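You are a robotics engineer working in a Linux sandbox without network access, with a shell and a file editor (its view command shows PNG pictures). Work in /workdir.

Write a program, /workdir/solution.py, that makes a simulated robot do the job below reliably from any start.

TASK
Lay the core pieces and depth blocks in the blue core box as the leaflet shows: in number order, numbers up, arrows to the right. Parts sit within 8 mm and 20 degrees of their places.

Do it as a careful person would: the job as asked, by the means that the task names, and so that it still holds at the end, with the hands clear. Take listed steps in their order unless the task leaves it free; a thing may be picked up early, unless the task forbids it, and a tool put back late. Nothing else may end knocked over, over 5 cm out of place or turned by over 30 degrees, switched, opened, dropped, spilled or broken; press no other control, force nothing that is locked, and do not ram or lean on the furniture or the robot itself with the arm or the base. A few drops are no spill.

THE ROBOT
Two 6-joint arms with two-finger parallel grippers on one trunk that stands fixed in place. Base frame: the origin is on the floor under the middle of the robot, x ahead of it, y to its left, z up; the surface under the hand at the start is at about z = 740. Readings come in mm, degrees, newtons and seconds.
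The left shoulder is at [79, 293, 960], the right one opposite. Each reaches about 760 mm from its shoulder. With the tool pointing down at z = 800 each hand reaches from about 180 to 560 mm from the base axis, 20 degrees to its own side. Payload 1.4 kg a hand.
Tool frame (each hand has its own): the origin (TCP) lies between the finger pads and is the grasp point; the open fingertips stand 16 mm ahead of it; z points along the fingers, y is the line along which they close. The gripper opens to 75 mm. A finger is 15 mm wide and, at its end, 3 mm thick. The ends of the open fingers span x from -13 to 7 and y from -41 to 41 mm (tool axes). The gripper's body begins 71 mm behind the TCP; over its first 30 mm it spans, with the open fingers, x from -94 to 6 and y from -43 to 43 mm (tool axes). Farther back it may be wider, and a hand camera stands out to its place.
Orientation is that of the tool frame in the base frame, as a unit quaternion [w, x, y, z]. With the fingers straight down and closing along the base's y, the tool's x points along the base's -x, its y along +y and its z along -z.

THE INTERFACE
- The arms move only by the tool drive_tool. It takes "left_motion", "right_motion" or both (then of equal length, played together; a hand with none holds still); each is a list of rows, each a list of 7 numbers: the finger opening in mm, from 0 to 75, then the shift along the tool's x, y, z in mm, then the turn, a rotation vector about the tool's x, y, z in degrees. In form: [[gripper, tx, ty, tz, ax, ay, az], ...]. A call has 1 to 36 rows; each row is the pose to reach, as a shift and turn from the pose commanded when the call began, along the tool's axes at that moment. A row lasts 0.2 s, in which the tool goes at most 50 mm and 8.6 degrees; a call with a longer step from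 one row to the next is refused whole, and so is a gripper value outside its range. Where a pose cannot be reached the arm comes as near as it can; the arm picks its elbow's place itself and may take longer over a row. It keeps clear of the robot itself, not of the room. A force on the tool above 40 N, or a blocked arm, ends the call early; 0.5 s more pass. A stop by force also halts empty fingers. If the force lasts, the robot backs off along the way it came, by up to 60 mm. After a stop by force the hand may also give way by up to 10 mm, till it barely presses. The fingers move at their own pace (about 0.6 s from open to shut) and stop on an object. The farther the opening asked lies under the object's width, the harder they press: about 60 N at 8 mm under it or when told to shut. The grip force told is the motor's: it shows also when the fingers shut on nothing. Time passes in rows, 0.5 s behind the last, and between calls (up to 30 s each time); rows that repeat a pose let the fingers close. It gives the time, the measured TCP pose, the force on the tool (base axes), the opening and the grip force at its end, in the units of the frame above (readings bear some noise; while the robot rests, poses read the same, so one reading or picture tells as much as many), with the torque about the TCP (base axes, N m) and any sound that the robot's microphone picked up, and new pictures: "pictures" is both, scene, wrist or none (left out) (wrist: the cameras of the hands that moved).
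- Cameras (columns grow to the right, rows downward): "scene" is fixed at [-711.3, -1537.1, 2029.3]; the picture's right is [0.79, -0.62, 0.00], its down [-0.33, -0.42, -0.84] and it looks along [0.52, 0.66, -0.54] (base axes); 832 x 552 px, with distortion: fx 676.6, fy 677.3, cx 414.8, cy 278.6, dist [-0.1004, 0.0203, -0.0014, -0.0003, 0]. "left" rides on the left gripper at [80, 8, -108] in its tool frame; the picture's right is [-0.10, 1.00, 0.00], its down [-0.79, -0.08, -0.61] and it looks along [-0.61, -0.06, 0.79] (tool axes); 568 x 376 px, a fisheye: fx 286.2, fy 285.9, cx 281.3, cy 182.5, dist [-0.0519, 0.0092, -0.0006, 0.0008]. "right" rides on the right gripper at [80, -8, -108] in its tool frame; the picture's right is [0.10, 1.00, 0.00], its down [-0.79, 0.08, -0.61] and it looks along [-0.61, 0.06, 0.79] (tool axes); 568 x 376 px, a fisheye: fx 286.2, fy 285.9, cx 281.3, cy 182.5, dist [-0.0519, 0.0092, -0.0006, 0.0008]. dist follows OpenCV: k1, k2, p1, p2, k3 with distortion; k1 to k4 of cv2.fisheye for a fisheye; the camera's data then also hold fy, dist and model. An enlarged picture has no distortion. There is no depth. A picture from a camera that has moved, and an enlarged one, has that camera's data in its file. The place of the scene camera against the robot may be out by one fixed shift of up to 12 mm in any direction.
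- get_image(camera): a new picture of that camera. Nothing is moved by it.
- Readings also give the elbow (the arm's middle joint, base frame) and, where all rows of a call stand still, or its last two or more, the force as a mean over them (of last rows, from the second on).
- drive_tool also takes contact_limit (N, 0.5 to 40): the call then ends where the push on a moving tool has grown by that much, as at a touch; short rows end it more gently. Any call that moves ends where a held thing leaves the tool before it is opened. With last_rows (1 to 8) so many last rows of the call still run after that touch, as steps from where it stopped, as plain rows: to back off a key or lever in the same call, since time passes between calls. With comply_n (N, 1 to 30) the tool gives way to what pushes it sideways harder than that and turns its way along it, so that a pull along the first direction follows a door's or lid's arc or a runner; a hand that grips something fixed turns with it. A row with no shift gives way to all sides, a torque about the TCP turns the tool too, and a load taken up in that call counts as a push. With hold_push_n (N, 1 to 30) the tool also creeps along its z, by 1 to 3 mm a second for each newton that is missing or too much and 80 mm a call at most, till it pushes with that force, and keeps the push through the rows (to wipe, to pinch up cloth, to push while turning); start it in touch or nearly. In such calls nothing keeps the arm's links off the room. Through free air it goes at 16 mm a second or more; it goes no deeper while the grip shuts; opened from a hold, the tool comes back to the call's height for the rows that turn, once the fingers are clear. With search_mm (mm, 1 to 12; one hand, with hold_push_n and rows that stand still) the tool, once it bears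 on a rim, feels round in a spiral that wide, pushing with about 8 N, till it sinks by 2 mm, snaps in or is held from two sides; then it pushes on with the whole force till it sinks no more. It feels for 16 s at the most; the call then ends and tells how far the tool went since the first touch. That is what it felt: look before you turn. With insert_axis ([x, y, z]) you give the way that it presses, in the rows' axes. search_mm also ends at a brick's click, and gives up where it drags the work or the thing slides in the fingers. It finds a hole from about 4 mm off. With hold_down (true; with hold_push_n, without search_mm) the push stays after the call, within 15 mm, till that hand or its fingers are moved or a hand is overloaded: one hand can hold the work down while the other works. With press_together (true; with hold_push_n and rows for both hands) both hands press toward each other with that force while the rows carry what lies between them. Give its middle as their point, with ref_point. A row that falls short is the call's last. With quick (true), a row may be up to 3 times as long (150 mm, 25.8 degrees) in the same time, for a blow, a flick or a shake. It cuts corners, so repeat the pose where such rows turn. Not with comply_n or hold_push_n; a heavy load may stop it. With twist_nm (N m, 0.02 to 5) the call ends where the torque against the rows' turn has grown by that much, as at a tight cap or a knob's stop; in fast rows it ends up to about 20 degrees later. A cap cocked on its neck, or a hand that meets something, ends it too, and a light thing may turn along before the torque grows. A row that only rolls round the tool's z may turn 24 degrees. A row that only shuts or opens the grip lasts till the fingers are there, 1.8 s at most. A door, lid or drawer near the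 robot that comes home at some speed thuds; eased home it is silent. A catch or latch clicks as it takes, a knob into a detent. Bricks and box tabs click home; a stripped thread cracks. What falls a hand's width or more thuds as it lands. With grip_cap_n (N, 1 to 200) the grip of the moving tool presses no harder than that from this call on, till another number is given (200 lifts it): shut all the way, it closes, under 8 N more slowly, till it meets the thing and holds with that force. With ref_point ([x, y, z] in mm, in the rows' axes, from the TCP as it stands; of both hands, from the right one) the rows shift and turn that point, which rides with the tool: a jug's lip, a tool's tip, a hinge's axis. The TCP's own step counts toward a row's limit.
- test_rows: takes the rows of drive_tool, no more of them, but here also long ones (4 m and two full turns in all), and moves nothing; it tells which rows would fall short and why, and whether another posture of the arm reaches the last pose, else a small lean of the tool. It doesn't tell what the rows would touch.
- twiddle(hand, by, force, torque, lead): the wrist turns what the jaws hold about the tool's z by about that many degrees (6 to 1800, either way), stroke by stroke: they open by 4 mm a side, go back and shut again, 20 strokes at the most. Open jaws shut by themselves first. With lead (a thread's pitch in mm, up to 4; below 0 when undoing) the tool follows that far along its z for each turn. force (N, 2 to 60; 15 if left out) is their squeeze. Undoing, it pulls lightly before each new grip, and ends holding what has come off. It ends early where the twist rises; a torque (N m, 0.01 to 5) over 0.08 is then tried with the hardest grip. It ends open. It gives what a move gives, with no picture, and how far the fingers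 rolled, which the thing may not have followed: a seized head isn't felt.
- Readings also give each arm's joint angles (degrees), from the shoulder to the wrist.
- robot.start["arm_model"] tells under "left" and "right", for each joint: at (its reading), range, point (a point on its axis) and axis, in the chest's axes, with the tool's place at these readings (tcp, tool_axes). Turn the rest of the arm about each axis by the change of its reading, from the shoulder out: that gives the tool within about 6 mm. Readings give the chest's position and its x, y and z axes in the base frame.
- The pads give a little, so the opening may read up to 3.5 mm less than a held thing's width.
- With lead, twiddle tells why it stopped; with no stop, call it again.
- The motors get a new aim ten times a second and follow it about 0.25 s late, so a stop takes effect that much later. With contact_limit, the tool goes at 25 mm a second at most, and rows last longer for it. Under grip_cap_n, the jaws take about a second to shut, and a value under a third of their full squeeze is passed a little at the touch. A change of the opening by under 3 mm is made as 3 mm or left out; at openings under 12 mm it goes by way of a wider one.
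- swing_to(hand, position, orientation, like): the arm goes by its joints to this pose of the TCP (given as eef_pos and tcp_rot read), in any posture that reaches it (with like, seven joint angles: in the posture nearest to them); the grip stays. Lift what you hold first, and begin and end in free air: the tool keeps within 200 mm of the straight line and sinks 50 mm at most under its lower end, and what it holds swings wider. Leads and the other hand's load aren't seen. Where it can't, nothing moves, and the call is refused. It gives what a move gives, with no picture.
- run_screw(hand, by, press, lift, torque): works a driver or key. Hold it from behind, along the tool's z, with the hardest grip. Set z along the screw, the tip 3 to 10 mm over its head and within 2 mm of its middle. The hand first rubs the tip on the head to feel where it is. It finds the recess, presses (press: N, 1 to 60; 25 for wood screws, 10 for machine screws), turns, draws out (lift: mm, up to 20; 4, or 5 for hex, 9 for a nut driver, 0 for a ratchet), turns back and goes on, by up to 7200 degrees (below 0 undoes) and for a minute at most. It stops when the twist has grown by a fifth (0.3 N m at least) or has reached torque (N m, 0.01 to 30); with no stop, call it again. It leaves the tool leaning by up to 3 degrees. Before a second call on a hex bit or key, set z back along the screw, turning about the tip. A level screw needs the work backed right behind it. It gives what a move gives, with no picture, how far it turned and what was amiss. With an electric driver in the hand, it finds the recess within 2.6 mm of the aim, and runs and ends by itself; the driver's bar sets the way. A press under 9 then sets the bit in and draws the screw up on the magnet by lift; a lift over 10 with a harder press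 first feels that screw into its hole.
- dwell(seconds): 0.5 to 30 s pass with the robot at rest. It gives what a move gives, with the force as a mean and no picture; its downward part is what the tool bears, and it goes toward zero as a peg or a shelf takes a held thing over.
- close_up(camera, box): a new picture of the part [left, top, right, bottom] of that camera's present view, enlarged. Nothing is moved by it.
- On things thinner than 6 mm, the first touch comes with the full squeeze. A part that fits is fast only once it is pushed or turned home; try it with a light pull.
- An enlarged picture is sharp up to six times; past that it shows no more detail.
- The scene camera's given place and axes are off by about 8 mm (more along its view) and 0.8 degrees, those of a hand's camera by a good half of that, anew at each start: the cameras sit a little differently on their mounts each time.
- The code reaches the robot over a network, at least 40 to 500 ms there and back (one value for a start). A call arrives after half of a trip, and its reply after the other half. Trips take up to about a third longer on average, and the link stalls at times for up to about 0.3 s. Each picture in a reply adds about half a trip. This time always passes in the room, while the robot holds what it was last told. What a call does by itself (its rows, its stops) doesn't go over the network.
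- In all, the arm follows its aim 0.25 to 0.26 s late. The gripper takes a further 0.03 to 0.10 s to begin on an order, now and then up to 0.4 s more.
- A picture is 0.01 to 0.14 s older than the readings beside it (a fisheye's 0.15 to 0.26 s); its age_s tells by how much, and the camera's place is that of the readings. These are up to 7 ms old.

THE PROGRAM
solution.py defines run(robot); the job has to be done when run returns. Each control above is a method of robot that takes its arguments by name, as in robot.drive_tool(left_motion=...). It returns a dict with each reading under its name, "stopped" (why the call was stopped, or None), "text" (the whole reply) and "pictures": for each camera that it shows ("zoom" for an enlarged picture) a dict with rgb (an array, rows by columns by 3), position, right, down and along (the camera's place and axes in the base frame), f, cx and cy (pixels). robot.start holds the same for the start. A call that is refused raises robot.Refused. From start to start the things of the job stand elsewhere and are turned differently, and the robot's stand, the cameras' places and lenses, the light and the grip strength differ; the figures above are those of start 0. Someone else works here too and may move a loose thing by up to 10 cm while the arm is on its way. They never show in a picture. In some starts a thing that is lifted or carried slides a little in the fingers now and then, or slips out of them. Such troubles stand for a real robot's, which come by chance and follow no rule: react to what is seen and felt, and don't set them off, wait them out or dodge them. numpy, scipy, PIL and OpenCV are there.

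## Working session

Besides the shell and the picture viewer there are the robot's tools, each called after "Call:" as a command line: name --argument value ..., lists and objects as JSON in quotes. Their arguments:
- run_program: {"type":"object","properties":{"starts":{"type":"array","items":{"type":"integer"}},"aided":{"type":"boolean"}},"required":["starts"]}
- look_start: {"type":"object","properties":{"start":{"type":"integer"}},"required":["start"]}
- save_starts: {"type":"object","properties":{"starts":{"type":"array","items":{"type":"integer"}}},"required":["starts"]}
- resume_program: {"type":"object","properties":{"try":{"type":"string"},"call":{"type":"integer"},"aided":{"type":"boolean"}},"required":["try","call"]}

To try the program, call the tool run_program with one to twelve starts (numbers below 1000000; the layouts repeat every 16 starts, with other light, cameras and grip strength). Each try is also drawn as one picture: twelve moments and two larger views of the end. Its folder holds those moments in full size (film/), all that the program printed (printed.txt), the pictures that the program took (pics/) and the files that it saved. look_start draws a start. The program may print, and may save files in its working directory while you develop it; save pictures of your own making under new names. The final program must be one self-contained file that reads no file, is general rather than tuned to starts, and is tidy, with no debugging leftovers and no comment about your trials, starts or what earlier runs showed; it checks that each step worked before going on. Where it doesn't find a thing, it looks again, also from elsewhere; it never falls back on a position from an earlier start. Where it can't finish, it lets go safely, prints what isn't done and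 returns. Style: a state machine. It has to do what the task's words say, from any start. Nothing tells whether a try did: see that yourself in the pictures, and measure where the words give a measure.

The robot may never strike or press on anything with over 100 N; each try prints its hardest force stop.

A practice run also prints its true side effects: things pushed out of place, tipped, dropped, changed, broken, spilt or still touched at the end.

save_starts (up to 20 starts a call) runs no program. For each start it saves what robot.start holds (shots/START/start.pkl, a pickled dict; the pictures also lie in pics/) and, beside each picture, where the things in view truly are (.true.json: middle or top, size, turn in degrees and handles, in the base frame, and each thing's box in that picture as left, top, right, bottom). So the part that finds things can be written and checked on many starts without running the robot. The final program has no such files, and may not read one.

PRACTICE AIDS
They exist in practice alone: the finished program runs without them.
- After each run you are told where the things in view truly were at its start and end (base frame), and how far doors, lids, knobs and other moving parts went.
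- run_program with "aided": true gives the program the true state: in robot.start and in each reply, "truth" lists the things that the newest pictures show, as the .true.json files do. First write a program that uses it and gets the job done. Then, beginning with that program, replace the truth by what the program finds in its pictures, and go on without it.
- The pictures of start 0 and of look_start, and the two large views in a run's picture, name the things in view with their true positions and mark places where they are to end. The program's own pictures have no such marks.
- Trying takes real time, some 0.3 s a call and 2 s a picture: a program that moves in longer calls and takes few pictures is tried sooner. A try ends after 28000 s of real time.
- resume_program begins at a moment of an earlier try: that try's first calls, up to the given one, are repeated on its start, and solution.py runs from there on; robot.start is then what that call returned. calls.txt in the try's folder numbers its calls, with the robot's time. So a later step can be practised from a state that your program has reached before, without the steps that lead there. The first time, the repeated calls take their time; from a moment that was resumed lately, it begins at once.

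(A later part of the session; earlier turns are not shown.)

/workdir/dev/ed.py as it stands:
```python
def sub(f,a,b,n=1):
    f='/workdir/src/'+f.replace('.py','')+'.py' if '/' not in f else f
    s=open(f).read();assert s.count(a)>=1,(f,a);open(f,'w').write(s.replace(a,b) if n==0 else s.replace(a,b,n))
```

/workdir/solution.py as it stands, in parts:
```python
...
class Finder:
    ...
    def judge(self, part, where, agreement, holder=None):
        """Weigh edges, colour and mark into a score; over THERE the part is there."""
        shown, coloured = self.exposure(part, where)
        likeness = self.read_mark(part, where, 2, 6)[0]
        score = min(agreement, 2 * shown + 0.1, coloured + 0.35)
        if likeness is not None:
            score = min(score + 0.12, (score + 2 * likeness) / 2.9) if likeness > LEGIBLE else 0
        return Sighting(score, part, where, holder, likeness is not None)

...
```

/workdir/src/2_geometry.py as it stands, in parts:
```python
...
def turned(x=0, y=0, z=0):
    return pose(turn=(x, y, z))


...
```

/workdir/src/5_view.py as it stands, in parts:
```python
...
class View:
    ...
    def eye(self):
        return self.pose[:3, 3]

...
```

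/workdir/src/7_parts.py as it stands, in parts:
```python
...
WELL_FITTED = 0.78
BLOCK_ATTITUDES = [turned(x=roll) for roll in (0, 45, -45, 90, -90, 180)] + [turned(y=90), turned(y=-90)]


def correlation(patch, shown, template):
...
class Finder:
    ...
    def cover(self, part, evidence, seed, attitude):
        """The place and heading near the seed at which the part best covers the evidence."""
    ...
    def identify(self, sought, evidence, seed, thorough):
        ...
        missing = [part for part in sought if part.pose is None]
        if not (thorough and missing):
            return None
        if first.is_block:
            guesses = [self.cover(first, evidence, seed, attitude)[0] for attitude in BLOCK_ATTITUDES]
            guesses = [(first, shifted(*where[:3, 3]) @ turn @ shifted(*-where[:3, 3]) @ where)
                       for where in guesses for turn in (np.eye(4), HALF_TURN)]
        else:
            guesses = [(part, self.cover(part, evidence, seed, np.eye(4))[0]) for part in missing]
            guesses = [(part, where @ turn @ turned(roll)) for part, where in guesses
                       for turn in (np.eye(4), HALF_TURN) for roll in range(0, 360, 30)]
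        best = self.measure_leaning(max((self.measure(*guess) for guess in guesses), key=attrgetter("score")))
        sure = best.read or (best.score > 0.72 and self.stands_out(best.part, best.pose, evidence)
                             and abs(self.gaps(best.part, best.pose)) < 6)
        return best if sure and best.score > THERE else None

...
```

```bash
cd /workdir; cat src/8_plan.py; cat src/1_head.py
```

```text
# ---------------------------------------------------------------------------- planning

HOVER = 55.0
RELEASE_PLAY = 3.0
EXTRA_MOVE = 2.5
SLACK = 3.0
ROLLS = np.array([0.0, 4, -4, 8, -8])
# Across a block, along it, and from a chamfer to the edge opposite: closing line, middle, width, cost.
BLOCK_GRIPS = (((0, 1, 0), (0, 0, 9), 42, 0), ((1, 0, 0), (0, 0, 9), 24, 0.7),
               ((0, 0.707, 0.707), (0, 3, 3), 53.7, 5), ((0, -0.707, 0.707), (0, -3, 3), 53.7, 5))


def hand_points(gap):
    """Points on the fingers, the palm and the camera, in the tool's frame."""
    shares = np.array([0, 0.06, 0.13, 0.22, 0.33, 0.46, 0.62, 0.8, 1])[:, None, None]
    tip, root = (np.vstack([end, (end[1] + end[3]) / 2]) for end in (FINGER[:4], FINGER[4:]))
    finger = (tip + shares * (root - tip)).reshape(-1, 3) + (0, gap / 2, 0)
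    return np.vstack([finger, finger * (1, -1, 1), PALM, CAMERA_BODY])


def lean_of(poses):
    """The angle of the poses' z axes against the upright."""
    return np.degrees(np.arccos(poses[..., 2, 2].clip(-1, 1)))


def roll_of(where):
    """How far a lying part is rolled about its axis from having its number up."""
    return np.degrees(np.arctan2(where[2, 1], where[2, 2]))


@dataclass
class Grips:
    """Ways to hold a part: tool poses in its frame, its width between the pads, and a cost for each."""

    tools: np.ndarray
    widths: np.ndarray
    costs: np.ndarray

    def only(self, chosen):
        return Grips(self.tools[chosen], self.widths[chosen], self.costs[chosen])


@dataclass
class Move:
    """One part from where it is to a channel, in the grip of one arm."""

    cost: float
    arm: Arm
    grip: np.ndarray
    width: float
    holder: Holder
    place: np.ndarray
    final: bool

    @property
    def target(self):
        return self.holder.pose @ self.place

    @property
    def grips(self):
        return Grips(self.grip[None], np.array([self.width]), np.zeros(1))


@dataclass
class Berth:
    """Where a part comes down beside its neighbour, where it passes the end wall, and where it is let go."""

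    entry: np.ndarray
    passage: np.ndarray
    final: np.ndarray


class Planner:
    """Chooses the arm, the grip and, where one move is not enough, a channel to rest the part in."""

    def __init__(self, site, parts):
        self.site, self.parts = site, parts
        self.shunned = []
        self.failures = {arm: [] for arm in site.arms}

    def others(self, part):
        return [other for other in self.parts if other is not part and other.pose is not None]

    def home(self, part):
        """Where the part is laid: a little to the left, so that the last of its row has room."""
        row = [other for other in self.parts if other.row == part.row]
        leftward = 1.5 if part in (row[0], row[-1]) else 3.0
        return self.site.box.seat_pose(ROWS[part.row], part.along - leftward)

    def homes(self, part):
        """The poses in which the part may be laid, a core piece also a little rolled, and a cost for each."""
        rolls = ROLLS[:1] if part.is_block else ROLLS
        return self.home(part) @ pose(turn=np.outer(rolls, (1, 0, 0))), (rolls / 4) ** 2

    def room(self, part, poses, holder):
        """By pose, how far the part stays from the left and right end walls and, coming down, from other parts."""
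        points = apply(poses, np.vstack([part.corners[::2], part.surface[::4]]))
        along = local(holder.pose, points)[..., 0]
        between = np.full(len(poses), 12.0)
        for other, lift in product(self.others(part), (0, 20, 40)):
            between = np.minimum(between, other.distance(points + (0, 0, lift)).min(-1))
        return np.array([holder.half_length + along.min(-1), holder.half_length - along.max(-1), between])

    def berth(self, part, target, holder, final):
        """How the part gets down to the target, or None if there is no room."""
        offsets = np.arange(-8, 16.1, 0.25)
        poses = pose(offsets[:, None] * holder.pose[:3, 0]) @ target
        left, right, between = self.room(part, poses, holder)
        room = np.min([left, between] if final else [left, right, between], 0)
        entry = (np.minimum(room, 8.5) - 0.05 * abs(offsets)).argmax()
        if room[entry] < 3.5:
            return None
        if not final:
            return Berth(poses[entry], poses[entry], poses[entry])
        return Berth(poses[entry], poses[min(entry, np.nonzero(right > 6.3)[0][-1])], target)

    def touching(self, part, where):
        """The other parts that the part would touch or nearly so, coming down to that pose; deepest first."""
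        points = np.vstack([apply(shifted(z=lift) @ where, part.surface) for lift in (0, 20, 40)])
        overlaps = {other: (9 - other.distance(points, 9.0)).sum() for other in self.others(part)}
        return sorted((other for other in overlaps if overlaps[other] > 0), key=overlaps.get, reverse=True)

    def grips(self, part, where, wide):
        """The ways to take the part from above as it lies; wide adds those that turn it far over."""
        up = where[2, :3]
        if part.is_block:
            kinds = [kind for kind in BLOCK_GRIPS[:None if wide else 1] if abs(up @ kind[0]) < 0.65]
            leans, sinks = (0,), (0, -3)
            tilts = (0, 8, -8, 16, -16, 24, -24) + (32, -32, 40, -40, 47, -47) * wide
        else:
            kinds = [(np.cross(up, (1, 0, 0)), (0, 0, 0), 42, 0)]
            leans, sinks = (0, 4, -4, 8, -8, 12, -12) + (20, -20, 30, -30) * wide, (0, -1.5)
            tilts = (0, 8, -8, 16, -16, 24, -24)
        tools, widths, costs = [], [], []
        for closing, centre, width, cost in kinds:
            level = frame(unit(np.array([np.cross(closing, up), closing, np.cross(np.cross(closing, up), closing)])),
                          centre)
            lean, flip, tilt, sink = np.array(list(product(leans, (0, 180), tilts, sinks)), float).T[..., None]
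            tools.extend(pose(turn=lean * (1, 0, 0)) @ level @ pose(turn=flip * (0, 0, 1))
                         @ pose(turn=tilt * (0, 1, 0)) @ DOWN @ pose((sink - PAD) * (0, 0, 1)))
            widths.extend([width] * len(sink))
            costs.extend(cost + 0.4 * (sink[:, 0] < 0))
        return Grips(np.reshape(tools, (-1, 4, 4)), np.array(widths, float), np.array(costs))

    def clearance(self, part, tools, gap):
        """How far the hand stays from everything but the part."""
        points = apply(tools, hand_points(gap))
        clearance = np.minimum(points[..., 2] - TABLE, points[..., 0] - TRUNK_FRONT).min(-1)
        for body in self.site.found + self.others(part):
            clearance = np.minimum(clearance, body.distance(points, 5.0).min(-1) - 2 * isinstance(body, Part))
        return clearance

    def headroom(self, part, tool, width):
        """How far above that pose the fingers had better open, so as not to bear on the holder."""
        lifts = np.arange(0, 4.1, 0.5)
        clearance = self.clearance(part, pose(np.outer(lifts, (0, 0, 1))) @ tool, width + 2 * RELEASE_PLAY)
        return lifts[(np.minimum(clearance, 0.5) - 0.3 * lifts).argmax()]

    def strain(self, arm, tools, slack):
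        """A cost for coming near the ends of the joints, at the poses or above them, or near a pose that failed."""
        angles = arm.angles_for(np.stack([tools, shifted(z=35 if slack else 80) @ tools]))
        margin = arm.chain.margin(angles).min(0)
        stretch = (55 - angles[..., 2].min(0)).clip(0) / 25
        costs = ((12 - margin).clip(0) / 9) ** 2 + stretch ** 2
        for failure in self.failures[arm]:
            costs += 6 * np.exp(-(((tools - failure) / (0.25, 0.25, 0.25, 25)) ** 2).sum((-1, -2)))
        return np.where(margin > 2 - slack, costs, np.inf)

    def costs(self, part, poses, grips, slack=0.0):
        """The cost, by arm, pose and grip, of having the hand round the part there; slack eases the limits."""
        tools = poses[:, None] @ grips.tools
        lean = 180 - lean_of(tools)
        costs = np.full((2,) + lean.shape, np.inf)
        upright = lean < 50
        costs[:, upright] = [self.strain(arm, tools[upright], slack) + 0.7 * (lean[upright] / 20) ** 2
                             for arm in self.site.arms]
        for width in set(grips.widths):
            chosen = np.isfinite(costs).any(0) & (grips.widths == width)
            clearance = self.clearance(part, tools[chosen], width + 2 * RELEASE_PLAY)
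            costs[:, chosen] += np.where(clearance > -3.5 - slack, ((1.5 - clearance).clip(0) / 2) ** 2, np.inf)
        return costs

    def adapt(self, part, move):
        """Suit the move to the grip as it has turned out, by the least roll. Tells whether it can still be made."""
        places = (self.homes(part)[0] if move.final else move.target @ pose(turn=np.outer(ROLLS[:3], (1, 0, 0))))
        places = np.vstack([[move.target], places])
        possible = np.isfinite(self.costs(part, places, move.grips, SLACK)[self.site.arms.index(move.arm), :, 0])
        move.place = inv(move.holder.pose) @ places[possible.argmax()]
        return possible.any()

    def free_places(self, part):
        """Stretches of channel, other than its own place, in which the part could rest, either way round."""
        holders, poses = [], []
        for holder in self.site.found:
            reach = holder.half_length - part.size - 6
            seats = np.array([holder.seat_pose(channel, along) @ turn for channel in holder.channels
                              for along in np.linspace(-reach, reach, 9) for turn in (np.eye(4), HALF_TURN)])
            seats = seats[self.room(part, seats, holder).min(0) > 7]
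            for point in self.shunned:
                seats = seats[norm(seats[:, :3, 3] - point, axis=1) > 50]
            away = norm(seats[:, :3, 3] - self.home(part)[:3, 3], axis=1) > 20
            seats = seats[away | (seats[:, :3, 0] @ self.site.box.pose[:3, 0] < 0)]
            holders.extend([holder] * len(seats))
            poses.extend(seats)
        return holders, np.reshape(poses, (-1, 4, 4))

    def onward_costs(self, part, places, penalties):
        """What it costs to get the part home from each of the places, in one move or two."""
        grips = self.grips(part, np.eye(4), False)
        grips = grips.only(grips.costs == 0)
        there = self.costs(part, places, grips)
        once = (there + self.costs(part, self.home(part)[None], grips)).min((0, 2)) + EXTRA_MOVE + penalties
        by_grip = (there + once[:, None]).min(1, keepdims=True)
        return np.minimum(once, (there + by_grip).min((0, 2)) + EXTRA_MOVE)

    def attitudes(self, part, where):
        """How the part may be set down on its way to lying number up, and what is then left to do."""
        if lean_of(where) < 12:
            return [(np.eye(4), 0.0)]
        if part.is_block:
            # Let go within 25 degrees of upright, a block rights itself; else it settles on a chamfer.
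            choices = [(shifted(z=drop) @ turned(roll), abs(roll) / 6 + drop / 6 + 5 * (abs(roll) > 25))
                       for roll in (0, 10, -10, 19, -19, 40, -40) if abs(roll) <= max(0, lean_of(where) - 15)
                       for drop in (0, 6)]
            choices += [(shifted(z=4) @ turned(y=pitch), 3.0) for pitch in (14, -14)]
            return choices + [(shifted(z=3) @ turned(y=pitch), 18.0) for pitch in (90, -90) if lean_of(where) > 110]
        roll = roll_of(where)
        rolls = {np.sign(roll) * max(0, abs(roll) - step) for step in (0, 12, 18, 24, 30, 36, 44, 52, 60)}
        # Off the channel's middle, the lower of two leaning fingers has more room.
        return [(shifted(0, aside, abs(aside) / 3) @ turned(rest), abs(rest) / 4 + abs(aside) / 8)
                for rest in rolls for aside in (0, 4.5, -4.5)]

    def plan(self, part, where, homeward=True, held=None, slack=0.0):
        """The next move for the part, or None. If it is held, the arm and the grip are given."""
        arms, box = self.site.arms, self.site.box
        if held is None:
            grips = self.grips(part, where, bool(lean_of(where) > 12 or slack))
            taking = self.costs(part, where[None], grips, slack)[:, 0] + grips.costs
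        else:
            grips = held.grips
            taking = np.array([[0 if arm is held.arm else np.inf] for arm in arms])
        possible = np.isfinite(taking).any(0)
        grips, taking = grips.only(possible), taking[:, None, possible]
        if not possible.any():
            return None

        def cheapest(holders, poses, left_to_do, final):
            costs = taking + self.costs(part, poses, grips, slack) + np.reshape(left_to_do, (-1, 1))
            arm, place, grip = np.unravel_index(costs.argmin(), costs.shape)
            return Move(costs.min(), arms[arm], grips.tools[grip], grips.widths[grip], holders[place],
                        inv(holders[place].pose) @ poses[place], final)

        moves = [cheapest([box] * len(ROLLS), *self.homes(part), True)] if homeward else []
        if not moves or moves[0].cost > EXTRA_MOVE:
            holders, places = self.free_places(part)
            if homeward and part.holder is not None and lean_of(where) > 12:
                holders.append(part.holder)
                places = np.vstack([places, [where @ turned(-roll_of(where))]])
            penalties = np.array([30 * (holder is box and not homeward) for holder in holders])
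            onward = self.onward_costs(part, places, penalties).clip(max=60)
            distances = norm(places[:, :3, 3] - where[:3, 3], axis=1)
            onward += distances / 1000 - (distances < 1)
            for attitude, left_to_do in self.attitudes(part, where):
                moves.append(cheapest(holders, places @ attitude, onward + left_to_do, False))
        best = min(moves, key=lambda move: move.cost)
        return best if np.isfinite(best.cost) else None

    def viewpoint(self, arm, point, distance, headings, slope=8):
        """A tool pose from which the camera looks down on the point, that far ahead of the tool's axis."""
        heading, pitch, roll = np.array(list(product(headings, range(-36, 37, 6), range(-30, 31, 6))), float).T
        tools = (pose(turn=np.outer(heading, (0, 0, 1))) @ DOWN
                 @ pose(turn=np.outer(pitch, (0, 1, 0))) @ pose(turn=np.outer(roll, (1, 0, 0))))
        rays = tools[:, :3, :3] @ turned(y=-slope)[:3, 2]
        tools[:, :3, 3] = point - distance * rays - tools[:, :3, :3] @ arm.mount[:3, 3]
        lowest = apply(tools, hand_points(75))[..., 2].min(-1)
        margin = arm.chain.margin(arm.angles_for(tools))
        costs = norm(rays[:, :2], axis=1) + (180 - lean_of(tools)) / 90 + (12 - margin).clip(0) / 50
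        costs[(margin < 3) | (lowest < TABLE + 75) | (crowding(tools) > 0)] = np.inf
        return tools[costs.argmin()], costs.min()


"""Lay the core pieces and depth blocks in the core box, as the leaflet shows.

The hand cameras find the box, the two trays and every part by fitting their edges and
reading the numbers. The same pictures teach the program how far each arm is from where
it is read. A state machine (class Job) then moves one part at a time, by way of a free
channel where one hand cannot do it in one go, and looks after every step.

Lengths are in mm and angles in degrees. A pose is a 4 x 4 matrix. In the frame of the
box, a tray or a part, x runs along the channels (the way of the arrows) and z is up.
"""
from dataclasses import dataclass
from enum import Enum, auto
from itertools import product
from operator import attrgetter, itemgetter

import cv2
import numpy as np
from numpy.linalg import inv, norm
from scipy.spatial.transform import Rotation

TABLE = 740.0
RADIUS = 21.0
BLOCK_TOP = 23.0
BLOCK_SECTION = ((-21, -11), (-11, -21), (11, -21), (21, -11), (21, BLOCK_TOP), (-21, BLOCK_TOP))
RIGHTWARD = -90.0
ROWS = (71.6, 3.6, -64.4)

# The leaflet, in its order: mark, material, row, place along the row, length, end slants.
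LEAFLET = (
    ("12.0", "green", 0, -153.5, 24.0, 0, 0),
    ("1", "sandstone", 0, -108.4, 61.2, 0, 0.44),
    ("2", "sandstone", 0, -31.4, 86.0, 0.44, -0.29),
    ("3", "sandstone", 0, 49.9, 69.2, -0.29, 0.37),
    ("4", "mudstone", 0, 126.4, 77.9, 0.37, 0),
    ("5", "mudstone", 1, -123.8, 82.7, 0, -0.44),
    ("6", "mudstone", 1, -50.8, 57.1, -0.44, 0),
    ("12.4", "yellow", 1, -7.5, 24.0, 0, 0),
    ("7", "limestone", 1, 52.8, 91.3, 0, 0.32),
    ("8", "limestone", 1, 133.2, 64.3, 0.32, 0),
    ("9", "limestone", 2, -129.2, 72.3, 0, -0.37),
    ("10", "shale", 2, -60.8, 59.1, -0.37, 0),
    ("12.7", "orange", 2, -16.5, 24.0, 0, 0),
    ("11", "shale", 2, 40.2, 85.0, 0, 0.49),
    ("12", "shale", 2, 112.2, 52.9, 0.49, 0),
    ("12.9", "pink", 2, 153.5, 24.0, 0, 0),
)

# Pen strokes of the handwriting, for characters 21.5 high, and the arrow on a core piece.
STROKES = {
    "0": "9.5,9 1,0 0,-6.5 6,-8 13.5,-4 9.5,8.5",
    "1": "1.5,8 3,2.5 0,-8.5",
    "2": "1.5,7.5 8.5,8.5 13,5 0,-8.5 15.5,-6.5",
    "3": "0,7 13,8.5 3.5,1 11.5,-2 11,-7 1,-8.5",
    "4": "0,5.5 2,0 11,1.5; 8.5,8.5 5.5,-8",
    "5": "15,6.5 3,7.5 0,3 9.5,-3 8.5,-8 0.5,-7.5",
    "6": "8,9 3,3 0,-7 3,-9 11,-5 9,-1 3.5,-4.5",
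    "7": "0,8 9,7.5 10,2 4.5,-8; 1.5,-2 13.5,-0.5",
    "8": "6.5,7.5 2.5,8.5 0,4 7,-5.5 4.5,-9 0.5,-6.5 1.5,-2 11,5 11,8",
    "9": "9.5,3 0,1.5 0,5 6,9 9,6 6.5,-8",
    ".": "-4,-8 -3.5,-8.5",
}
ARROW = np.array([(2.7, -1.2), (12.2, -1.2), (12.2, -6.8), (21.1, 0), (12.2, 6.8), (12.2, 1.2), (2.7, 1.2)])

# Colours against that of the table: log(red / green), log(blue / green), log brightness.
COLOURS = {
    "table": (0, 0, 0),
    "box": (-0.17, 0.47, -0.3),
    "tray": (0.14, 0.09, 0.05),
    "sandstone": (0.34, -0.22, -0.3),
    "mudstone": (0.58, 0, -0.6),
    "limestone": (0.2, 0, 0.3),
    "shale": (0.13, 0.16, -0.6),
    "green": (-0.42, -0.34, -0.25),
    "yellow": (0.35, -0.77, 0.15),
    "orange": (0.69, -0.45, -0.3),
    "pink": (0.6, 0.24, 0.3),
}
WHITE_INK_ON = ("mudstone", "shale")
```

```bash
cd /workdir; cat dev/rp.py; cat dev/b8.py; cat dev/b5.py; cat dev/drop.py dev/pB.py; cat dev/tr.sh; cat build.sh; ls runs; nproc
```

```text
from dv import *
class R: pass
def restore(run,call):
    """Job as it was before the look whose picture is that call."""
    L=load(run) if isinstance(run,str) else run[0]; N=pickle.load(open(f'/workdir/runs/{run}/notes.pkl','rb')) if isinstance(run,str) else run[1]
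    n=[n for n in N if n[0]<=call][-1]
    r=R();r.start=L[0][2];job=Job(r);s=job.site
    s.state,s.covariance=n[2].copy(),n[3].copy();s.placed=[s.holders[i] for i in n[4]]
    for a in job.arms:
        a.reply=[x[2] for x in L[:call] if 'left_eef_pos' in x[2]][-1];a.error=s.state[s.slots[a]];a.knows_fingers=s.covariance[s.slots[a][12],s.slots[a][12]]<4
        a.picture=lambda box:L[call][2]['pictures']['zoom']
    for h in s.placed:
        x,y,w=s.state[s.slots[h]];h.pose=pose((x,y,TABLE),(0,0,w))
    for p,(rest,h) in zip(job.parts,n[5]): p.rest=rest;p.holder=None if h is None else s.holders[h]
    arm=job.arms[n[1]=='right']
    for i,p in enumerate(job.parts): p.guessed=n[8][i] if len(n)>8 else (p.pose is not None and lean_of(p.pose)>80)
    if n[6] is not None:
        job.holding=True;job.part=job.parts[n[6][0]];job.move=Move(0,arm,n[6][1],42,None,None,True)
    w=n[7]
    if isinstance(w,tuple): w=n[6][0] if n[6] is not None else None
    return job,arm,None if w is None else job.parts[w]
def both(run): return load(run),pickle.load(open(f'/workdir/runs/{run}/notes.pkl','rb'))
if __name__=='__main__':
    run=both(sys.argv[1]);ims=[]
    for c in map(int,sys.argv[2:]):
        job,arm,w=restore(run,c);before={p:desc(p) for p in job.parts};t=time.time();v=job.take_view(arm);job.take_view=lambda a:v;ok=job.look(arm,w)
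        print(c,'FAIL' if not job.located else ok,'doubt',[p.mark for p in job.doubted],'%.1fs'%(time.time()-t),'; '.join(desc(p) for p in job.parts if p.sighted_in is not None or (p.pose is None and before[p]!=desc(p))))
        ims.append(draw(v,job.site.found+job.parts,2 if len(sys.argv)<5 else 1.25,str(c)))
    mont(ims,1 if len(sys.argv)<5 else 2)
from rp import *
import re,os,solution,importlib.util
from multiprocessing import Pool
sp=importlib.util.spec_from_file_location('old',sys.argv[1]);old=importlib.util.module_from_spec(sp);sys.modules['old']=old;sp.loader.exec_module(old)
import rp
def one(d):
    name=os.path.basename(d);run=both(name);out=[];n=0
    cs=[int(l.split()[1]) for l in open(d+'/trace.txt') if l.startswith('   look') and re.search('LOOSE|GUESS|NOT SEEN',l)]
    if name=='019_start33': cs=[c for c in cs if c<112 or c>240]
    for c in cs[:30]:
        res=[]
        for m in (old,solution):
            rp.Job=m.Job;rp.Move=m.Move
            job,arm,w=restore(run,c)
            t=time.time();job.look(arm,w);res.append(([p.pose for p in job.parts],[desc(p) for p in job.parts],time.time()-t))
        n+=1
        for a,b,da,db in zip(res[0][0],res[1][0],res[0][1],res[1][1]):
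            if (a is None)!=(b is None) or a is not None and (norm(difference(a,b)[:3])>3 or norm(difference(a,b)[3:])>6): out.append('  %d %s => %s (%.1f>%.1fs)'%(c,da,db,res[0][2],res[1][2]))
    return name+' %d\n'%n+re.sub(' +',' ','\n'.join(out))
with Pool(2) as P:
    for l in P.imap(one,[d for d in sorted(glob.glob('../runs/'+sys.argv[2]+'*')) if os.path.exists(d+'/log.pkl')]): print(l.strip(),flush=True)
from rp import *
run=both('019_start39')
job,arm,w=restore(run,677)
for m in ('12.4','12.7'):
    p=[p for p in job.parts if p.mark==m][0];t=time.time();mv=job.best_move(p,True)
    print(desc(p),mv and (mv.cost,mv.arm.side,mv.width,mv.final,mv.target[:3,3],roll_of(mv.target),(p.pose@mv.grip)[:3,2]*57.3,(mv.target@mv.grip)[:3,2]*57.3),time.time()-t)

def HACK(job, lift=LIFT_P, mid=MID_P):
    rng = np.random.default_rng(int(abs(job.robot.start['left_eef_pos'][0]) * 10) + SEED); count = dict.fromkeys(job.parts, 0); armed = [False]
    grasp = job.grasp
    def grasp2():
        nxt = grasp(); armed[0] = nxt is State.CARRY; return nxt
    job.grasp = grasp2
    for arm in job.arms:
        def wrap(arm, follow):
            def f(tools, **o):
                if armed[0] and job.holding and arm is job.move.arm:
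                    armed[0] = False; u = rng.random()
                    if count[job.part] < 1 and u < lift + mid and len(tools) > 12:
                        count[job.part] += 1
                        k = rng.integers(3, 7) if u < lift else rng.integers(7, len(tools) - 4)
                        R = arm.chain.forward(arm.chain.eased(arm.angles_for(np.array(tools[:k + 2])))); o0 = arm.chain.forward(arm.chain.solve(arm.reading))
                        rows = [[0.0 if i < k - 1 else job.move.width + 8] + twist(inv(o0) @ r).tolist() for i, r in enumerate(R)][:36]
                        arm.reply = arm.robot.drive_tool(**{arm.side + '_motion': rows})
                        print('%d HACKDROP row %d/%d at %s' % (len(job.robot.log) - 1, k, len(tools), arm.tool[:3, 3].round()))
                        arm.set_fingers(job.move.width + 8); arm.set_fingers(0)
                        return False
                return follow(tools, **o)
            return f
        arm.follow = wrap(arm, arm.follow)
LIFT_P, MID_P, SEED = 0.0, 0.45, 0
MAX_CALLS = 1300
#!/bin/bash
# tr.sh run from to : condensed trace
awk -v a=${2:-0} -v b=${3:-99999} '{n=($1=="look"||$1=="STOPPED")?$2:$1} n+0>=a && n+0<=b' /workdir/runs/$1/trace.txt | sed -E 's/\([0-9.]+s\)$//; s/ +/ /g; s/\[ /[/g; s/grip change/dg/; s/CHOOSE>APPROACH/PLAN/; s/GRASP>CARRY/GRASP/; s/CARRY>LOWER/CARRY/; s/LOWER>RELEASE/LOWER/; s/RELEASE>CHOOSE/REL/; s/tool z//; s/ t=[0-9]+//' | grep -v -E '^ look [0-9]+ (left|right) \[[0-9., ]*\] \[[-0-9. ]*\] [0-9.]*s $' | sed -E 's/stopped in row ([0-9]+) \((left|right) hand\): the force on the tool changed.*/touch row \1/; s/ x \(\(.*//' | cut -c1-${W:-200}
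#!/bin/bash
# build.sh [extra dev files...]
cd /workdir; cat src/[0-9]*.py "$@" > solution.py
002_start2
003_start2
004_start0
005_start0
006_start0
007_start0
007_start14
007_start3
008_start6
009_start0
009_start6
010_start0
011_start0
011_start2
011_start6
011_start7
012_start2
012_start6
013_start17
013_start18
013_start20
013_start21
014_start21
014_start24
014_start25
014_start26
014_start27
014_start28
015_start26
017_start19
017_start26
017_start29
017_start30
017_start31
018_start32
018_start38
018_start42
019_start33
019_start39
019_start44
020_start33
021_start50
021_start52
021_start53
021_start56
021_start57
021_start59
022_start33
022_start39
022_start45
022_start51
2
```

```bash
cd /workdir; cp solution.py /tmp/sol_022.py; cat dev/ed.py; python3 - <<'E'
import sys; sys.path.insert(0,'dev')
from ed import *
sub('7_parts',"""        score = min(agreement, 2 * shown + 0.1, coloured + 0.35)
        if likeness is not None:""","""        shape_alone = holder is None and likeness is None
        score = min(agreement, 2 * shown + 0.1, coloured + (0.07 if shape_alone else 0.35))
        if likeness is not None:""")
E
./build.sh dev/hook.py; cd dev; W=170 ./tr.sh 022_start45 495 530; python3 rp.py 022_start45 512 514 516 518
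```

```text
def sub(f,a,b,n=1):
    f='/workdir/src/'+f.replace('.py','')+'.py' if '/' not in f else f
    s=open(f).read();assert s.count(a)>=1,(f,a);open(f,'w').write(s.replace(a,b) if n==0 else s.replace(a,b,n))
497 LOWER miss [-0.1 -0.6 0.5 -0.3 0.3 0. ] F [-3.1, 0.6, 2.8] 
500 REL 9:[291.3 131.7 769. ] y-91 r1 p0 off [-0.4 -2.6 -0.3 1. -0.1 -0.1] 
500 PLAN 10:[433.6 -290.7 765. ] y-90 r-2 p0 | right cost 0.1 HOME -> [293. 66. 769.] r0  [0. 0.] -> [2. -0.] 
506 GRASP gap 41.6 dg [0.8 -0. 1.1 0.1 0.3 -0. ] F [1.6, 0.3, 0.2] 
507 HACKDROP row 15/37 at [379. -155. 859.]
510 CARRY>CHOOSE 
 look 512 right [0.94, 0.78] [0.9 -0.2 0.1] 7.1s DOUBT 9; NOT SEEN
 look 514 right [0.93, 0.85] [0.2 0.5 -0.2] 17.7s NOT SEEN
 look 516 right [0.94, 0.84] [1. -0.1 -0.5] 9.0s NOT SEEN
 look 518 right [0.83, 0.92] [-0.6 1.4 -0.6] 15.0s NOT SEEN
 look 520 right [0.88, 0.87] [1.4 -0.5 0.3] 3.0s NOT SEEN
 look 522 right [0.83, 0.87] [0.8 0.9 -0.1] 10.1s NOT SEEN
 look 524 right [0.97, 0.92] [0.2 -0.8 -0. ] 0.4s NOT SEEN
 look 526 right [0.9, 0.88] [-0.5 1.1 0.1] 10.7s NOT SEEN
 look 529 right [0.9, 0.73] [-0.2 -0.4 -0.6] 9.0s NOT SEEN
512 False doubt ['9'] 7.0s 2:[426.2  33.6 769.3] y-91 r-1 p0; 4:[ 424.6 -123.4  769.4] y-90 r-1 p-0; 6:[358.6  52.  769.3] y-91 r1 p0; 12.4:[360.2  10.1 769.4] y-90 r-1 p-1; 7:[356.7 -49.9 769.3] y-90 r0 p0; 8:[ 356.6 -129.5  769.4] y-91 r-0 p-0
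514 False doubt [] 17.5s 2:[426.1  33.2 769.4] y-91 r-0 p-0; 3:[426.7 -46.6 769.3] y-91 r-0 p-0; 4:[ 424.7 -124.1  769.4] y-90 r-1 p-0; 12.4:[360.2   9.3 769.5] y-90 r-0 p-1; 7:[356.5 -50.9 769.4] y-90 r0 p-0; 8:[ 356.5 -130.3  769.4] y-90 r-0 p0
516 False doubt [] 8.9s 2:[426.   34.3 769.4] y-91 r-0 p-0; 3:[426.6 -45.5 769.3] y-91 r-0 p-0; 4:[ 424.6 -123.   769.4] y-90 r-1 p-0; 12.4:[360.2  10.5 769.5] y-91 r0 p-1; 7:[356.3 -49.7 769.4] y-90 r-0 p0; 8:[ 356.4 -129.2  769.4] y-90 r-1 p0
518 False doubt [] 13.0s 4:[ 424.6 -122.8  769.4] y-90 r-1 p-0; 8:[ 356.5 -129.4  769.4] y-91 r0 p-0
```

View /tmp/m.png

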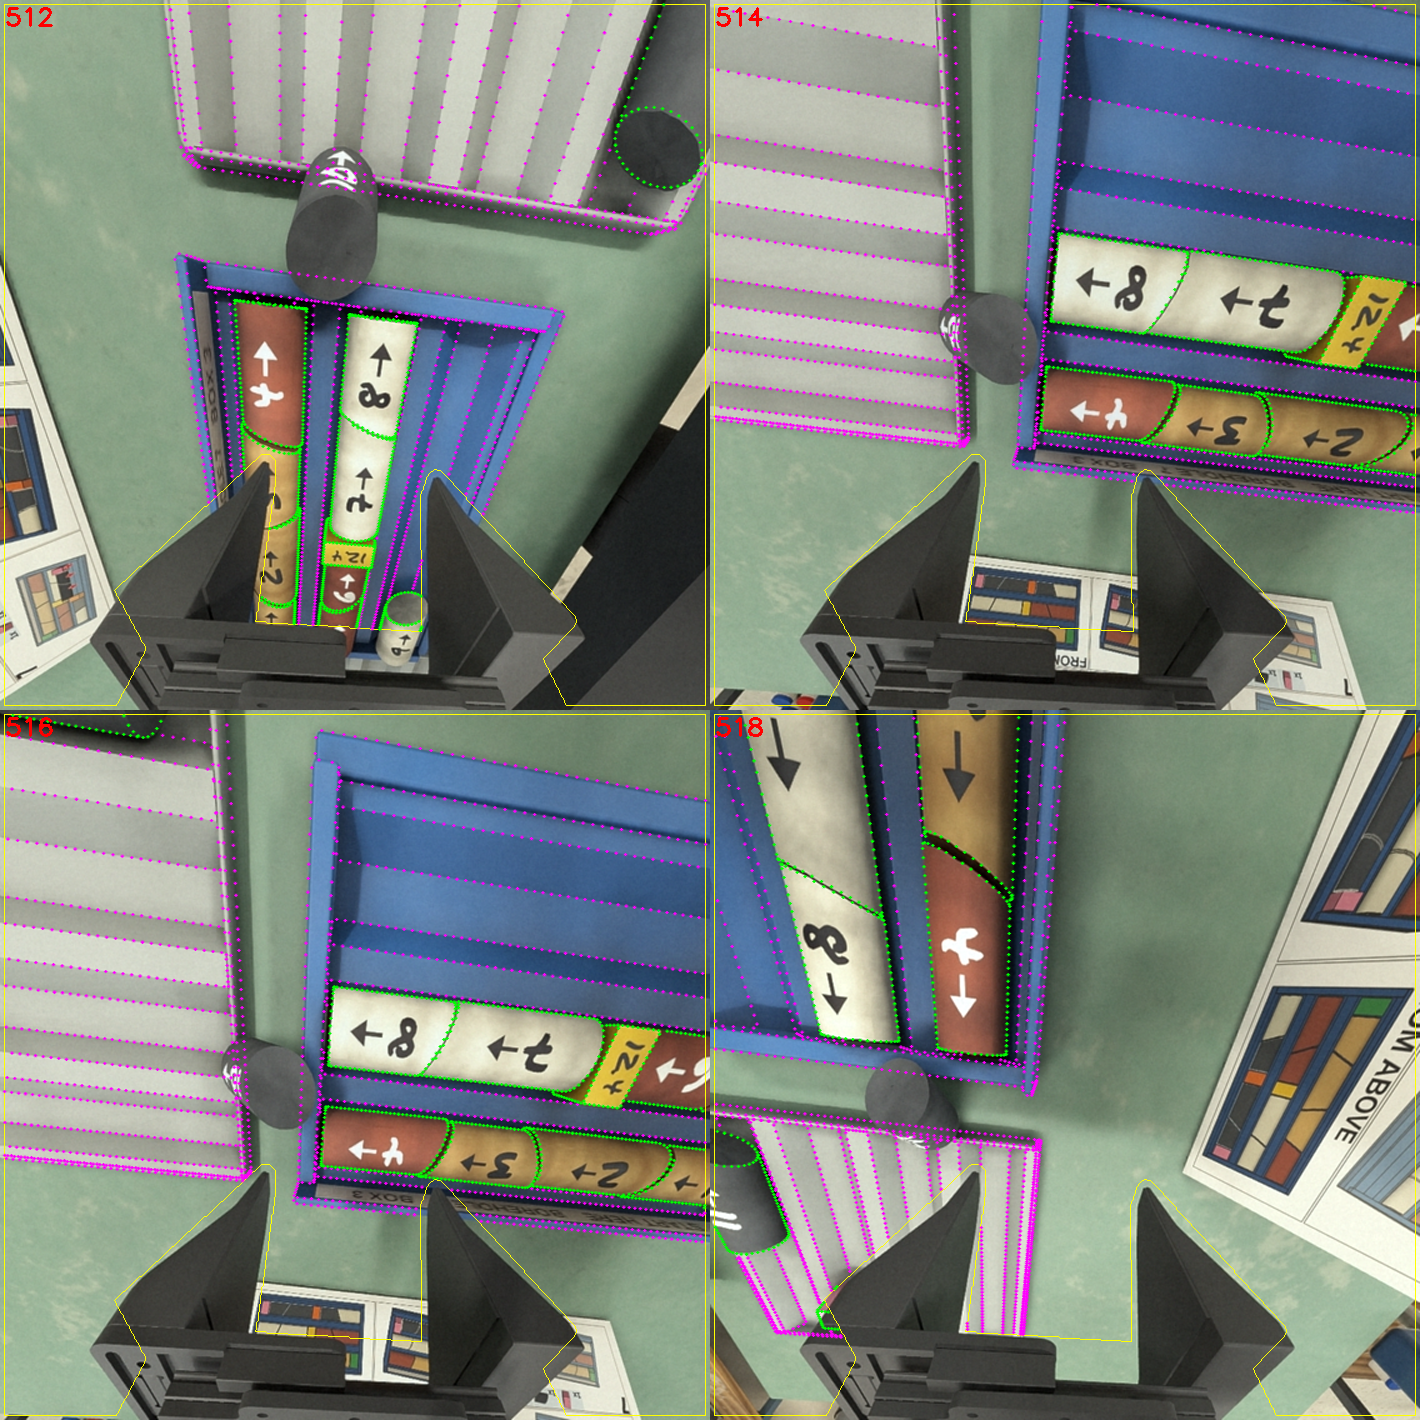

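```bash
cd /workdir; python3 - <<'E'
import sys; sys.path.insert(0,'dev')
from ed import *
sub('7_parts',"""            guesses = [(part, self.cover(part, evidence, seed, np.eye(4))[0]) for part in missing]
""","""            guesses = [(part, self.cover(part, evidence, seed, attitude)[0])
                       for part in missing for attitude in CORE_ATTITUDES]
""")
sub('7_parts',"""+ [turned(y=90), turned(y=-90)]
""","""+ [turned(y=90), turned(y=-90)]
CORE_ATTITUDES = [turned(y=pitch) for pitch in (0, 45, 90)]
""")
E
./build.sh dev/hook.py; cd dev; python3 rp.py 022_start45 512 514 516 518 | sed -E 's/[0-9.]+:\[[^;]*p-?[01](;|$)//g'
```

```text
512 True doubt ['9'] 6.7s       10:[ 391.8 -188.   799.5] y180 r63 p86 LOOSE GUESS
514 False doubt [] 39.5s      
516 False doubt [] 19.8s      
518 True doubt [] 6.1s   10:[ 378.8 -198.3  778.8] y-153 r159 p-58 LOOSE GUESS
```

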